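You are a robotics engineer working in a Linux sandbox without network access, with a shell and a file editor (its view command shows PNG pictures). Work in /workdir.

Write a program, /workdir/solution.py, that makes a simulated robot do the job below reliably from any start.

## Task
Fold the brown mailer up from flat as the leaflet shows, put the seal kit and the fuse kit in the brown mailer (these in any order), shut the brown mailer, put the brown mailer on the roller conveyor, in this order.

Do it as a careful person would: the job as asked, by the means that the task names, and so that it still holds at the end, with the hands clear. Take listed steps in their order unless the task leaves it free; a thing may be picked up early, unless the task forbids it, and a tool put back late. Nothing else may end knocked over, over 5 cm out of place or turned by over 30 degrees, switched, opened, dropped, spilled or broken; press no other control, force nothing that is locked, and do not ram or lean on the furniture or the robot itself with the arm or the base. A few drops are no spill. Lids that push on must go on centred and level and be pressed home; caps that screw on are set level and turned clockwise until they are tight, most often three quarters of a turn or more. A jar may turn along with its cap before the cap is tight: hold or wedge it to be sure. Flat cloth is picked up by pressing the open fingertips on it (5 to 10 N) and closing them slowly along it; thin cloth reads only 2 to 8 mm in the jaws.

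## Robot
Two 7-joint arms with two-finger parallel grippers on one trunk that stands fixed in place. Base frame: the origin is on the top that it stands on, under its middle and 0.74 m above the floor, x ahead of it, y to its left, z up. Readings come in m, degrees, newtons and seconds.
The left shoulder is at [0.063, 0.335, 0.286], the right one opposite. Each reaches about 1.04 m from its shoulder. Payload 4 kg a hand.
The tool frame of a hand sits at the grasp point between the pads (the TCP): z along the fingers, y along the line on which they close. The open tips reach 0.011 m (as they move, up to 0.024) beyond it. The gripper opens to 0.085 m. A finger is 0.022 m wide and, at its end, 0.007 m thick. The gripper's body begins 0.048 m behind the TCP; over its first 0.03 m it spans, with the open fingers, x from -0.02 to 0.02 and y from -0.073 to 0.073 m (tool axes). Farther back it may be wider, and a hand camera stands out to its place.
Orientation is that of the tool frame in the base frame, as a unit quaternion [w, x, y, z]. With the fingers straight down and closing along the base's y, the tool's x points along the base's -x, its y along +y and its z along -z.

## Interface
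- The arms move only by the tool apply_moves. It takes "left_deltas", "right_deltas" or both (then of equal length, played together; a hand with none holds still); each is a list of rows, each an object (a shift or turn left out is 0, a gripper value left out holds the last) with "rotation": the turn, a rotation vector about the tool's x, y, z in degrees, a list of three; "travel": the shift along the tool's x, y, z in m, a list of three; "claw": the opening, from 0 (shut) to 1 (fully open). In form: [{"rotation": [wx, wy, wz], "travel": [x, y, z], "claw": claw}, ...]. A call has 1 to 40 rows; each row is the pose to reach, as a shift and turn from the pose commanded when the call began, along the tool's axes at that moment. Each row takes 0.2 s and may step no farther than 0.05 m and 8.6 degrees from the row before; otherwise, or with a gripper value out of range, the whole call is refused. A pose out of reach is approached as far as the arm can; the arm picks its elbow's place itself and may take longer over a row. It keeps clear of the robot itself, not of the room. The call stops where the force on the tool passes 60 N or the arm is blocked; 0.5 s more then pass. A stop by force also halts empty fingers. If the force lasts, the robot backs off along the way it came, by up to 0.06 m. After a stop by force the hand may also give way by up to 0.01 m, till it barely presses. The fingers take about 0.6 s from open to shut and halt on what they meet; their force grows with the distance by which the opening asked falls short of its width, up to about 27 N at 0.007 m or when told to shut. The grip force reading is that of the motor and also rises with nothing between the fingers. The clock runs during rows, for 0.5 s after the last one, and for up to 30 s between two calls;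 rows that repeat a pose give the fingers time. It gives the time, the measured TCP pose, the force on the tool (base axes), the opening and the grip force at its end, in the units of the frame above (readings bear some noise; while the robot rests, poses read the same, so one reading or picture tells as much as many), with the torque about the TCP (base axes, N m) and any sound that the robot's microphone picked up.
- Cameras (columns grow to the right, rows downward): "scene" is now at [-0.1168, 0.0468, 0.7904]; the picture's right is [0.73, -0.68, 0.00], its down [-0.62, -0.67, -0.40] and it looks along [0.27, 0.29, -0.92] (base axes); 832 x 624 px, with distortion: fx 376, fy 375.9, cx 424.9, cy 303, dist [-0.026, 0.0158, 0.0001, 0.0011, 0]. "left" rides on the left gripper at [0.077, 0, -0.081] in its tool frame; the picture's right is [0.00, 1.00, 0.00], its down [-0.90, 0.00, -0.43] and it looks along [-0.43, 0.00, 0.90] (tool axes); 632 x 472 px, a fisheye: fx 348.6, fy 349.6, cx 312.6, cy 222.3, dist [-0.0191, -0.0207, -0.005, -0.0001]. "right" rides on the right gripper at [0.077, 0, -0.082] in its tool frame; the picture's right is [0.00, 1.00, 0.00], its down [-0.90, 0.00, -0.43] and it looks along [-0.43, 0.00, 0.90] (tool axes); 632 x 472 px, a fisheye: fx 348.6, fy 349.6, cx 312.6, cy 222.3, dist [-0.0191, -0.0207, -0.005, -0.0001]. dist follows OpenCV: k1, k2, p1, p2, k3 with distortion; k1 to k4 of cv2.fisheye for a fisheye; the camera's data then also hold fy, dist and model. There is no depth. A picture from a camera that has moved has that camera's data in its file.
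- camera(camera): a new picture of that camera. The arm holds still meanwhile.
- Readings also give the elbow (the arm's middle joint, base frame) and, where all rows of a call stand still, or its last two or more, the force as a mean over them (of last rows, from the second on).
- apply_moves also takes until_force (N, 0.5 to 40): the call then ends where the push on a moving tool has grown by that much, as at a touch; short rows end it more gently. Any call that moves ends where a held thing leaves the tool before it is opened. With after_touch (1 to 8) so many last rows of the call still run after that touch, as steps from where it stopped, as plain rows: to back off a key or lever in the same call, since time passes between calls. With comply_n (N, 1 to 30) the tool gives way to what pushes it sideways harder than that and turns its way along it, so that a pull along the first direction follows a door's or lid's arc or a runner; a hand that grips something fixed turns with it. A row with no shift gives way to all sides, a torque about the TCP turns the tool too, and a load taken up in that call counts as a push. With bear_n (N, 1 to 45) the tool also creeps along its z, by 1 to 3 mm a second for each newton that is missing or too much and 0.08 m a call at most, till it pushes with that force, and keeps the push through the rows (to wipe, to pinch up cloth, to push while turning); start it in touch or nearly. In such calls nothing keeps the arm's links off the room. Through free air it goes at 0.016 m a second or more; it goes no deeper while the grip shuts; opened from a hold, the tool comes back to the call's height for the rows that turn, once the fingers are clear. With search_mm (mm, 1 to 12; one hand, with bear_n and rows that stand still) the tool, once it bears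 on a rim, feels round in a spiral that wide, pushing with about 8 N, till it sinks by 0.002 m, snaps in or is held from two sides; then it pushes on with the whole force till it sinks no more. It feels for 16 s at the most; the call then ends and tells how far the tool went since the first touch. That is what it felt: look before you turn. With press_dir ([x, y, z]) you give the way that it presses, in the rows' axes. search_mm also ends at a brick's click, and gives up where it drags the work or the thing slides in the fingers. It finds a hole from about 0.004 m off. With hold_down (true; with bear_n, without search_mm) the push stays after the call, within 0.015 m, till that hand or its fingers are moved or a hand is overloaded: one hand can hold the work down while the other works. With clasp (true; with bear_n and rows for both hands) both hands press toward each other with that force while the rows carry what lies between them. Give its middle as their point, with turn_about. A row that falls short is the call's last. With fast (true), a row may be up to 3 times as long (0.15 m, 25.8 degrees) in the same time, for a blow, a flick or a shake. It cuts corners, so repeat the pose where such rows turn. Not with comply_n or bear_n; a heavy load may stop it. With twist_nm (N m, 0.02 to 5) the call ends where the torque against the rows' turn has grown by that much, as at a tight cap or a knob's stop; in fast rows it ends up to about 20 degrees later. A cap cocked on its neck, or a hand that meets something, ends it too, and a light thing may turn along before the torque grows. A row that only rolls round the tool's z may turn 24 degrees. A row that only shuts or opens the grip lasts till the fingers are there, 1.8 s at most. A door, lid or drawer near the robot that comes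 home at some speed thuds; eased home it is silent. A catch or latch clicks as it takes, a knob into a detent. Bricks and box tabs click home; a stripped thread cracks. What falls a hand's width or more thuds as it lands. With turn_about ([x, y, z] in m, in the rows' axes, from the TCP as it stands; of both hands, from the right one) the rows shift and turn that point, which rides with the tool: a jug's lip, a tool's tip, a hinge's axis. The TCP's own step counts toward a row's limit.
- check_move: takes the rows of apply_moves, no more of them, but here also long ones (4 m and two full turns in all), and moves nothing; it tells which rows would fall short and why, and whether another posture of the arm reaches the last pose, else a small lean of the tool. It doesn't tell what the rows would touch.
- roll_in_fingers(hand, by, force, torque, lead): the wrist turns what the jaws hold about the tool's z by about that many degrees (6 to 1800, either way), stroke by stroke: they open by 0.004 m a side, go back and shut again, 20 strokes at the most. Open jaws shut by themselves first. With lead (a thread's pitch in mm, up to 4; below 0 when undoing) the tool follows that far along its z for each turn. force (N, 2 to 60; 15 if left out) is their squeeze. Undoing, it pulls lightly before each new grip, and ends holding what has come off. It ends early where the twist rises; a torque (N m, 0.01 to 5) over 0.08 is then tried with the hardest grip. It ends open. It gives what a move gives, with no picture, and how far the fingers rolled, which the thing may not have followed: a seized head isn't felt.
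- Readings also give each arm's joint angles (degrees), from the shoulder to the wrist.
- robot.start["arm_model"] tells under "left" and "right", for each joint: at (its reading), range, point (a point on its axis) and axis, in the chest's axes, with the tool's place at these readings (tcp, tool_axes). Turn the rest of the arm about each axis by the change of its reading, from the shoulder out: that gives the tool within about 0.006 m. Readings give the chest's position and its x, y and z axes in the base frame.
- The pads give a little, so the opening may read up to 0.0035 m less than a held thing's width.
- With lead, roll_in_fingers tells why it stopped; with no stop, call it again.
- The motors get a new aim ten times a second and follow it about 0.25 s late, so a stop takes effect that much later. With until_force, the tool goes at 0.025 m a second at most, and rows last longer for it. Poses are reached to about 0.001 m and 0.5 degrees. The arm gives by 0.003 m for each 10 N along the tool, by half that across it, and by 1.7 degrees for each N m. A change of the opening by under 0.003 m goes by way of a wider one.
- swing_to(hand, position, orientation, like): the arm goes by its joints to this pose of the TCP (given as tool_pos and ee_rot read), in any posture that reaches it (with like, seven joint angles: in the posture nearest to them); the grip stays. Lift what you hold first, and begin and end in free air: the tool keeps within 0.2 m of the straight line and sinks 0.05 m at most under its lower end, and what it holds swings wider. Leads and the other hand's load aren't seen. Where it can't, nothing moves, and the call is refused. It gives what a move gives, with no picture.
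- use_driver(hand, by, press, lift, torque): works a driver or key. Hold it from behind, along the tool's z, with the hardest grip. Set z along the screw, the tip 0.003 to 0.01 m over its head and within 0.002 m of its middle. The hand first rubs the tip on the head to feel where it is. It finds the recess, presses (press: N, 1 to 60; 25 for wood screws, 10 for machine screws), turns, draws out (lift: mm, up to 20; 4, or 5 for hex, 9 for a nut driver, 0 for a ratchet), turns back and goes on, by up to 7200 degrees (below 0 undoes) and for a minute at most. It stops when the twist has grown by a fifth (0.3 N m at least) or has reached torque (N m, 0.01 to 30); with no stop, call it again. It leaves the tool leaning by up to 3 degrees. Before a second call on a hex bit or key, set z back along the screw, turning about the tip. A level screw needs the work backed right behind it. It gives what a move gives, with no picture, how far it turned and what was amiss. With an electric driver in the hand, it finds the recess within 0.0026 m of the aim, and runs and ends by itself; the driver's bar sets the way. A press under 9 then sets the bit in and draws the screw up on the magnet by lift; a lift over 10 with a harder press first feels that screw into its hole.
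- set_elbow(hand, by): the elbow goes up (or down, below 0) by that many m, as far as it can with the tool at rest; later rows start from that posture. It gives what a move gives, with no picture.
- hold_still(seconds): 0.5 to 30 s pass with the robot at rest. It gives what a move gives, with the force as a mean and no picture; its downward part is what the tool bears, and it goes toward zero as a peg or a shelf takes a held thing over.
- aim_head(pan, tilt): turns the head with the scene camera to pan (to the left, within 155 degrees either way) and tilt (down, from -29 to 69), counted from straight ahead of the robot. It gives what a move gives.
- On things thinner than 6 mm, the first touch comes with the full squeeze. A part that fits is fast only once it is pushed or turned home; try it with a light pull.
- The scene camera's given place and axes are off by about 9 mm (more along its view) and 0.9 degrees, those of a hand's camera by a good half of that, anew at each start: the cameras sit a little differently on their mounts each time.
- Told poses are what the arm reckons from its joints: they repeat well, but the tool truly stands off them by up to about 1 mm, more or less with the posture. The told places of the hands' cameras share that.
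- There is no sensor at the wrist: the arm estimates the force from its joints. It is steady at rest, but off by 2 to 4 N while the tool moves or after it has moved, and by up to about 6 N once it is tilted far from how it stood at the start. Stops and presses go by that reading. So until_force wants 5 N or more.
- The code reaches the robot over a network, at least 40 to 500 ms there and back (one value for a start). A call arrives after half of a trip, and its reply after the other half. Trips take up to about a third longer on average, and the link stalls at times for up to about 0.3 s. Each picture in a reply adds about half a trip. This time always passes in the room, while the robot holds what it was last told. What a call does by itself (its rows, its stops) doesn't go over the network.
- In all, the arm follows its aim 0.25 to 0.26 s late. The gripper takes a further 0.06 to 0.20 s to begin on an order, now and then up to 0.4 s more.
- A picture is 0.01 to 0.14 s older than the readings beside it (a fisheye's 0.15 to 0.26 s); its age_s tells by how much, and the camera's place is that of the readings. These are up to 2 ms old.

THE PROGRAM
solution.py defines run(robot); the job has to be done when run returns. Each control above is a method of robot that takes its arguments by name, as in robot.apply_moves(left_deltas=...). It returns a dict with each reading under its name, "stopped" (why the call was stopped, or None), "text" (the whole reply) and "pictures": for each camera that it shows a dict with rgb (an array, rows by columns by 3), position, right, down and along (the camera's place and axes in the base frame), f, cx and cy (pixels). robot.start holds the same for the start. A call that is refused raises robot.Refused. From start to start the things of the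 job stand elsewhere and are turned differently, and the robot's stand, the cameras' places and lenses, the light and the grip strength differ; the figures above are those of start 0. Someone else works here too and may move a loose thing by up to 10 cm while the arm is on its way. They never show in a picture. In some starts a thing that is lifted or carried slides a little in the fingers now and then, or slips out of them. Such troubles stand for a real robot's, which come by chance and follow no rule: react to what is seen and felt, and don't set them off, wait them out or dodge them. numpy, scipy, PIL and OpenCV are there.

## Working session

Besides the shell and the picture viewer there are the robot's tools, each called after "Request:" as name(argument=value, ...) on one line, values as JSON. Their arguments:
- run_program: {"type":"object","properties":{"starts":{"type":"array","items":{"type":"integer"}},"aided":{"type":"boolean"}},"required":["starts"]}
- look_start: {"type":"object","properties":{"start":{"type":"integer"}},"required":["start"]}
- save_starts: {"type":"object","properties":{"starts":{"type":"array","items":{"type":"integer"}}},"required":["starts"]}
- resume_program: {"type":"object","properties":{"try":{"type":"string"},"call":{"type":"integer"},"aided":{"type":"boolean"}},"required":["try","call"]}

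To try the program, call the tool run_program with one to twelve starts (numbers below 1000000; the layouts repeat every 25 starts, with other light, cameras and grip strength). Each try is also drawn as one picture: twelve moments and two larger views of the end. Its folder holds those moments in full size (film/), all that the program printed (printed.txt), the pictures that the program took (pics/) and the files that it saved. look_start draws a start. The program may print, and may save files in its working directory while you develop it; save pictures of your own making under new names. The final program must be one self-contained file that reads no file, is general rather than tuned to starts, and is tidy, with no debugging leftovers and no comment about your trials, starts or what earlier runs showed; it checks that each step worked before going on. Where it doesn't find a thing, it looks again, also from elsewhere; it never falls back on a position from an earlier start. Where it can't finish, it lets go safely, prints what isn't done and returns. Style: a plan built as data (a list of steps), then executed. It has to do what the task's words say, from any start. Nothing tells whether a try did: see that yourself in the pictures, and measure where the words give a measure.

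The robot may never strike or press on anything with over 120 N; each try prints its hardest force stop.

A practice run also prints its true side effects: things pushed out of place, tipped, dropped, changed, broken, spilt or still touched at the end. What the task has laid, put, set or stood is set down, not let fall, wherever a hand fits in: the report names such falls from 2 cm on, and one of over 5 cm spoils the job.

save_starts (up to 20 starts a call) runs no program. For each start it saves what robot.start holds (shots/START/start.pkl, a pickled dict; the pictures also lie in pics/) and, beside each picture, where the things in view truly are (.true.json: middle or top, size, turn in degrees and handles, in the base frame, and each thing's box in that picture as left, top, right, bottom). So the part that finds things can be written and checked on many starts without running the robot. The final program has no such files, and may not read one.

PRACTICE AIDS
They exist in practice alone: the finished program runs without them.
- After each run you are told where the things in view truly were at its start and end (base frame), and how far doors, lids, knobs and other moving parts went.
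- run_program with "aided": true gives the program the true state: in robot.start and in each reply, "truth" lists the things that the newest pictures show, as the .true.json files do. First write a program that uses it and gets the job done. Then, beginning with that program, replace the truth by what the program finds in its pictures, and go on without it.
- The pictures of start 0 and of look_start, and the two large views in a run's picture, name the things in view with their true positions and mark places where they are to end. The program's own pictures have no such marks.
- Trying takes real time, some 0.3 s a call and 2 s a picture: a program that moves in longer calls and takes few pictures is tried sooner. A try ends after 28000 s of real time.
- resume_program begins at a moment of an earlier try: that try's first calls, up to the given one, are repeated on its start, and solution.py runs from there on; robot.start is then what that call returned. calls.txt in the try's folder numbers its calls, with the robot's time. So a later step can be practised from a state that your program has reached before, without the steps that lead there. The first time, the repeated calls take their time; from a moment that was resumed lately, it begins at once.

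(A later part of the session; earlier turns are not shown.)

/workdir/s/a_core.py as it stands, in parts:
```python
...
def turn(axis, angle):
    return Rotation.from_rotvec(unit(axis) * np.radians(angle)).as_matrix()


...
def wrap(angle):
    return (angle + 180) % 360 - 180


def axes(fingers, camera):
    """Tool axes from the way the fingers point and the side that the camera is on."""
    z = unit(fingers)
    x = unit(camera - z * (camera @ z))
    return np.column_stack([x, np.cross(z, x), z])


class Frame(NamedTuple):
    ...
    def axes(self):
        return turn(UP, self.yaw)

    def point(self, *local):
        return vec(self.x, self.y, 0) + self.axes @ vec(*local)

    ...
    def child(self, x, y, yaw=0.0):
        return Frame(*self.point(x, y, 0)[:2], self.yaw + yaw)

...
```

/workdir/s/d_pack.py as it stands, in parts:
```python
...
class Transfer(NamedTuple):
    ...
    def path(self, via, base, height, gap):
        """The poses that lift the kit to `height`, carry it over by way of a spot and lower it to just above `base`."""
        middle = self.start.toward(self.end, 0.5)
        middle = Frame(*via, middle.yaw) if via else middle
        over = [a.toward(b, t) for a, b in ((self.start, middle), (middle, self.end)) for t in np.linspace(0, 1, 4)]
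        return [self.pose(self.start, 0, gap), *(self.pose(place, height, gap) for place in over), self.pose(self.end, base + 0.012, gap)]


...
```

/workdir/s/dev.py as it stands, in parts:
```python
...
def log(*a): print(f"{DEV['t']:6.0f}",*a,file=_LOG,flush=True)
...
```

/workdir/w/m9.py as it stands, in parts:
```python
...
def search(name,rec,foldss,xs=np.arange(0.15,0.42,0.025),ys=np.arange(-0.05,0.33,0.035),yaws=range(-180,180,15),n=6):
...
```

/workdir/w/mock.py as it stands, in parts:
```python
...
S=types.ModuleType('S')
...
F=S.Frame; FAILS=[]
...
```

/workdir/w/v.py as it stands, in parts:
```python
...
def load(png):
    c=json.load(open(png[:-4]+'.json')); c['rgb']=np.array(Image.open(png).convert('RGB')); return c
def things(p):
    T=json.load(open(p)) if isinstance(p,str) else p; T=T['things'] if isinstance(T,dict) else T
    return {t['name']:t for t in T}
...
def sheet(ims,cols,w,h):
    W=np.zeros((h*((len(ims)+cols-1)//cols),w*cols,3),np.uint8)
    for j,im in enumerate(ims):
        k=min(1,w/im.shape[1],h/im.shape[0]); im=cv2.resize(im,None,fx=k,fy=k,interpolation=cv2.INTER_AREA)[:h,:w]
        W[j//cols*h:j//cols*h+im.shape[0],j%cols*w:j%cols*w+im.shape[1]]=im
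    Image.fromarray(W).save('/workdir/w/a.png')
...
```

```bash
cd /workdir; for s in 46 45; do echo S$s; grep -A40 'shut the mailer' runs/040_start$s/log.txt | cut -c1-200 | grep '   #\|stop\|!'; done; echo S2; grep -A200 'turn the blank' runs/040_start2/log.txt | cut -c1-150 | head -70
```

```text
S46
  1281    #565 apply_ shut_lid:1082 |  tuck=83
  1290    #566 apply_ shut_lid:1083 |  back=90 lid=46 tuck=75
  1291    #567 apply_ shut_lid:1083 |  lid=54
  1296    #570 apply_ shut_lid:1087 |  tuck=79
  1298    #571 apply_ shut_lid:1087 |  tuck=94
  1300    #572 apply_ shut_lid:1087 |  tuck=113
  1304    #574 apply_ shut_lid:1087 |  lid=62 tuck=106
  1306    #575 apply_ shut_lid:1089 |  tuck=102 at(0.192 0.000 -88.9)
  1307    #576 apply_ shut_lid:1089 |  lid=72 at(0.186 0.001 -85.1)
  1309    #577 apply_ shut_lid:1089 |  lid=82 tuck=96
  1310    #578 apply_ shut_lid:1089 |  lid=90 tuck=90
S45
  1454    #590 apply_ shut_lid:1082 |  tuck=82
  1463    #591 apply_ shut_lid:1083 |  back=90 lid=45 tuck=74 i+=98
  1465    #592 apply_ shut_lid:1083 |  lid=53
  1470    #595 apply_ shut_lid:1087 |  tuck=81
  1472    #596 apply_ shut_lid:1087 |  tuck=99
  1474   stop stopped in row 4 (left hand): the held thing left the tool; the commanded pose is now the measured one shut_lid:1087
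  1474    #597 apply_ shut_lid:1087 |  tuck=110
  1476    #598 apply_ shut_lid:1087 |  tuck=120
  1478    #599 apply_ shut_lid:1087 |  lid=57 tuck=117
  1481    #600 apply_ shut_lid:1087 |  lid=62 tuck=112
  1482    #601 apply_ shut_lid:1089 |  tuck=103 at(0.190 -0.001 -88.1)
  1484    #602 apply_ shut_lid:1089 |  lid=74 at(0.185 0.001 -84.8)
  1486    #603 apply_ shut_lid:1089 |  lid=83 tuck=96
  1487    #604 apply_ shut_lid:1089 |  lid=91 tuck=89
  1570   ! right hand out of reach, appro row 9 (row 9: the arm would meet the robot's body; short by 0.004 m and 0.0 degrees) shift:1313<carry_to_conveyor:1334
S2
   224 == #96 turn the blank  
   224   find (0.007 -0.168 258.6) e(0.1 0.8 -0.4)  cpu0.2
   245    #102 apply_ drag_once:1109<drag:1120<bring:1186 |  at(0.044 -0.071 -97.6)
   256   find (0.045 -0.070 262.3) e(0.9 0.0 0.3)  cpu0.2
   275    #112 apply_ drag_once:1109<drag:1120<bring:1186 |  at(0.035 0.047 -91.9)
   284   find (0.036 0.047 267.9) e(1.1 -0.2 -0.1)  cpu0.2
   300    #122 apply_ drag_once:1109<drag:1120<bring:1186 |  at(0.042 0.026 -93.3)
   310   find (0.043 0.025 266.3) e(1.2 -0.1 -0.7)  cpu0.1
   318   confirm (269, 0) (131, 6) e(1.2 -0.1 -0.3)
   334    #137 apply_ turn_blank:1145 |  at(0.014 0.094 -59.8)
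   337    #138 apply_ turn_blank:1145 |  at(-0.001 0.107 -53.6)
   348   find (0.000 0.106 306.2) e(1.4 0.1 0.2)  cpu0.1
   348   EXPECT the blank did not turn far enough turn_blank:1149
   348 == #143 turn the blank  AGAIN
   348   find (0.000 0.106 306.2) e(1.3 0.1 0.2)  cpu0.1
   368    #149 apply_ drag_once:1109<drag:1120<bring:1186 |  at(0.053 0.001 -65.1)
   379   find (0.054 -0.000 294.7) e(0.8 -0.1 -0.3)  cpu0.1
   396    #159 apply_ drag_once:1109<drag:1120<bring:1186 |  at(0.035 0.039 -61.5)
   406   find (0.036 0.039 298.2) e(1.3 0.1 0.2)  cpu0.1
   415   confirm (267, 0) (140, 1) e(1.3 0.1 -0.2)
   429    #174 apply_ turn_blank:1145 |  at(-0.001 0.087 -39.2)
   440   find (0.001 0.087 320.3) e(1.8 -0.0 -0.7)  cpu0.2
   440   EXPECT the blank did not turn far enough turn_blank:1149
   440 == #179 turn the blank  AGAIN
   440   find (0.001 0.087 320.3) e(1.8 -0.1 -0.7)  cpu0.2
   459    #185 apply_ drag_once:1109<drag:1120<bring:1186 |  at(0.056 0.001 -43.9)
   469   find (0.057 0.000 316.0) e(0.5 -0.5 -0.0)  cpu0.2
   485    #195 apply_ drag_once:1109<drag:1120<bring:1186 |  at(0.035 0.042 -40.1)
   495   find (0.036 0.042 319.7) e(1.0 0.2 -0.3)  cpu0.2
   511    #205 apply_ drag_once:1109<drag:1120<bring:1186 |  at(0.039 0.027 -41.3)
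   521   find (0.041 0.026 318.4) e(0.5 0.1 -0.6)  cpu0.2
   530   confirm (258, 1) (147, 1) e(0.5 0.1 -0.1)
   543    #220 apply_ turn_blank:1145 |  at(0.027 0.042 -31.7)
   553   find (0.028 0.042 328.0) e(0.6 -0.3 -0.0)  cpu0.1
   553 == #225 turn the blank  
   553   find (0.028 0.042 328.0) e(0.6 -0.2 -0.0)  cpu0.2
   570    #231 apply_ drag_once:1109<drag:1120<bring:1186 |  at(0.016 0.068 -30.7)
   580   find (0.017 0.068 329.2) e(1.0 0.2 0.2)  cpu0.2
   589   confirm (219, 0) (110, 4) e(1.0 0.2 -0.3)
   605    #246 apply_ turn_blank:1145 |  at(0.056 0.112 -11.4)
   621   find (0.057 0.112 348.4) e(1.1 -0.3 -0.6)  cpu0.6
   621   EXPECT the blank did not turn far enough turn_blank:1149
   621 == #252 turn the blank  AGAIN
   621   find (0.057 0.112 348.4) e(1.1 -0.3 -0.6)  cpu0.1
   640    #258 apply_ drag_once:1109<drag:1120<bring:1186 |  at(0.001 0.035 -10.2)
   651   find (0.002 0.034 349.6) e(0.9 -0.2 -0.4)  cpu0.2
   667    #268 apply_ drag_once:1109<drag:1120<bring:1186 |  at(0.026 0.081 -11.7)
   677   find (0.028 0.080 348.1) e(0.8 -0.7 0.1)  cpu0.2
   692    #278 apply_ drag_once:1109<drag:1120<bring:1186 |  at(0.015 0.053 -11.8)
   702   find (0.015 0.052 348.0) e(1.4 -0.3 -0.0)  cpu0.1
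   711   confirm (225, 0) (114, 3) e(1.4 -0.3 -0.2)
   728    #293 apply_ turn_blank:1145 |  at(0.037 0.112 8.4)
   730    #294 apply_ turn_blank:1145 |  at(0.038 0.117 10.7)
   741   find (0.039 0.117 370.4) e(1.0 0.1 -0.6)  cpu0.2
   741   EXPECT the blank did not turn far enough turn_blank:1149
   741 == #299 turn the blank  AGAIN
   741   find (0.039 0.117 370.4) e(0.9 -0.1 -0.6)  cpu0.2
   752   ! right hand out of reach, appro row 8 (row 8: the arm would meet the other arm; short by 0.032 m and 0.0 degrees) travel:319<drag_once:1106<
   752   EXPECT the right hand did not get where it was sent travel:319<drag_once:1106<drag:1120<bring:1186
   765 END
```

```bash
cd /workdir/w; cat > /tmp/q.py <<'EOF'
import sys,re; sys.path.insert(0,'/workdir/w')
from mock import *
np.set_printoptions(suppress=True,precision=3)
for run in ('040_start2','040_start44'):
    L=open(f'/workdir/runs/{run}/log.txt').read().split('\n'); last=None; k=0; ev=[]
    for l in L:
        if '== #' in l and 'turn the blank' in l and 'AGAIN' not in l: k+=1
        m=re.search(r'find \((\S+) (\S+) (\S+)\)',l)
        if m:
            f=F(*map(float,m.groups()))
            if ev and ev[-1][2] is None: ev[-1][2]=f
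            last=f
        if 'confirm' in l and k: ev.append([k,last,None])
    for k,a,b in ev:
        (edge,push),yaw=[(S.TUCK_EDGE,-25),(S.SIDE_EDGE,45),(S.EAR_EDGE,96)][k-1]
        pv=S.BLANK_CENTRE+np.cross(S.UP,push)*S.BLANK_GYRATION**2/np.cross(edge-S.BLANK_CENTRE,push)[2]
        want=S.wrap(yaw-a.yaw); e=a.child(*pv[:2],want).child(*-pv[:2]); tip=e.point(*edge-0.01*push)
        got=S.wrap(b.yaw-a.yaw); R=S.turn(S.UP,got)[:2,:2]; d=(a.axes.T@(b.point(0,0,0)-a.point(0,0,0)))[:2]; c=np.linalg.solve(np.eye(2)-R,d)
        print(run,k,'want %.0f got %.0f'%(want,got),'centre',c,'pred',pv[:2],'finger ends at local',(b.axes.T@(tip-b.point(0,0,0)))[:2])
EOF
python3 /tmp/q.py; cd ..; grep -n "stop\|EXPECT\|!" runs/040_start44/log.txt | cut -c1-170; ls runs/040_start32/pics | tail -22 | tr '\n' ' '; sed -n '531,542p' runs/040_start32/calls.txt
```

```text
040_start2 1 want 69 got 40 centre [ 0.027 -0.132] pred [ 0.    -0.044] finger ends at local [-0.     0.237]
040_start2 1 want 37 got 22 centre [-0.009 -0.155] pred [ 0.    -0.044] finger ends at local [0.049 0.235]
040_start2 1 want 17 got 10 centre [-0.03  -0.119] pred [ 0.    -0.044] finger ends at local [0.059 0.237]
040_start2 2 want 76 got 19 centre [-0.166  0.064] pred [-0.098  0.053] finger ends at local [0.142 0.201]
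040_start2 2 want 57 got 22 centre [-0.168  0.059] pred [-0.098  0.053] finger ends at local [0.187 0.092]
040_start44 1 want 38 got 17 centre [-0.002 -0.193] pred [ 0.    -0.044] finger ends at local [0.018 0.239]
040_start44 1 want 22 got 10 centre [-0.025 -0.161] pred [ 0.    -0.044] finger ends at local [0.039 0.24 ]
040_start44 1 want 14 got 6 centre [-0.034 -0.125] pred [ 0.    -0.044] finger ends at local [0.054 0.239]
040_start44 2 want 76 got 18 centre [-0.196  0.063] pred [-0.098  0.053] finger ends at local [0.138 0.197]
040_start44 2 want 60 got 16 centre [-0.205  0.067] pred [-0.098  0.053] finger ends at local [0.172 0.136]
33:   394   EXPECT the blank did not turn far enough turn_blank:1149
43:   479   EXPECT the blank did not turn far enough turn_blank:1149
58:   591   EXPECT the blank did not turn far enough turn_blank:1149
71:   709   EXPECT the blank did not turn far enough turn_blank:1149
74:   728   ! right hand out of reach, appro row 17 (row 17: the arm would meet the robot's body; short by 0.005 m and 0.0 degrees) drag_once:1109<drag:1120<bring:1186
76:   728   ! right hand out of reach, appro row 1 (row 1: the arm would meet the robot's body; short by 0.015 m and 0.0 degrees) drag_once:1110<drag:1120<bring:1186
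77:   728   EXPECT the right hand did not get where it was sent drag_once:1110<drag:1120<bring:1186
587_left.json 587_left.png 595_right.json 595_right.png 603_left.json 603_left.png 611_right.json 611_right.png 615_scene.json 615_scene.png 616_scene.json 616_scene.png 617_scene.json 617_scene.png 622_left.json 622_left.png 630_right.json 630_right.png 638_left.json 638_left.png 646_right.json 646_right.png 531 1298.3 s hold_still
532 1298.5 s camera
533 1300.2 s apply_moves
534 1302.5 s apply_moves
535 1304.0 s apply_moves
536 1307.4 s apply_moves
537 1308.3 s apply_moves
538 1311.6 s swing_to
539 1312.8 s apply_moves
540 1314.7 s apply_moves
541 1319.8 s swing_to
542 1321.0 s apply_moves
```

```bash
cd /workdir; ls runs/040_start32/pics/*.png | tail -18 | head -9 | tr '\n' ' '; python3 - <<'EOF'
import glob,pickle,sys
sys.path.insert(0,'/workdir/w')
from v import *
fs=sorted(glob.glob('/workdir/runs/040_start32/pics/*.png'))[-15:]
print([f[-14:] for f in fs])
sheet([np.array(Image.open(f).convert('RGB')) for f in fs[1:2]+fs[4:9]],3,632,474)
S=pickle.load(open('/workdir/runs/040_start32/shots.pkl','rb'))
for c,t,cam,tr in S[-16:]:
    T=things(tr); print(c,t,T.get('fuse kit',{}).get('centre'))
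EOF
```

```text
runs/040_start32/pics/559_right.png runs/040_start32/pics/560_scene.png runs/040_start32/pics/561_scene.png runs/040_start32/pics/569_left.png runs/040_start32/pics/580_scene.png runs/040_start32/pics/581_scene.png runs/040_start32/pics/582_scene.png runs/040_start32/pics/587_left.png runs/040_start32/pics/595_right.png ['s/569_left.png', '/580_scene.png', '/581_scene.png', '/582_scene.png', 's/587_left.png', '/595_right.png', 's/603_left.png', '/611_right.png', '/615_scene.png', '/616_scene.png', '/617_scene.png', 's/622_left.png', '/630_right.png', 's/638_left.png', '/646_right.png']
scene 1280 [0.176, -0.347, 0.009]
left 1298 [0.176, -0.347, 0.009]
scene 1321 [0.098, -0.349, 0.009]
scene 1321 [0.098, -0.349, 0.009]
scene 1321 [0.098, -0.349, 0.009]
left 1332 [0.098, -0.349, 0.009]
right 1348 [0.098, -0.349, 0.009]
left 1363 [0.098, -0.349, 0.009]
right 1374 [0.098, -0.349, 0.009]
scene 1378 [0.098, -0.349, 0.009]
scene 1378 [0.098, -0.349, 0.009]
scene 1378 [0.098, -0.349, 0.009]
left 1389 [0.098, -0.349, 0.009]
right 1406 [0.098, -0.349, 0.009]
left 1420 [0.098, -0.349, 0.009]
right 1431 [0.098, -0.349, 0.009]
```

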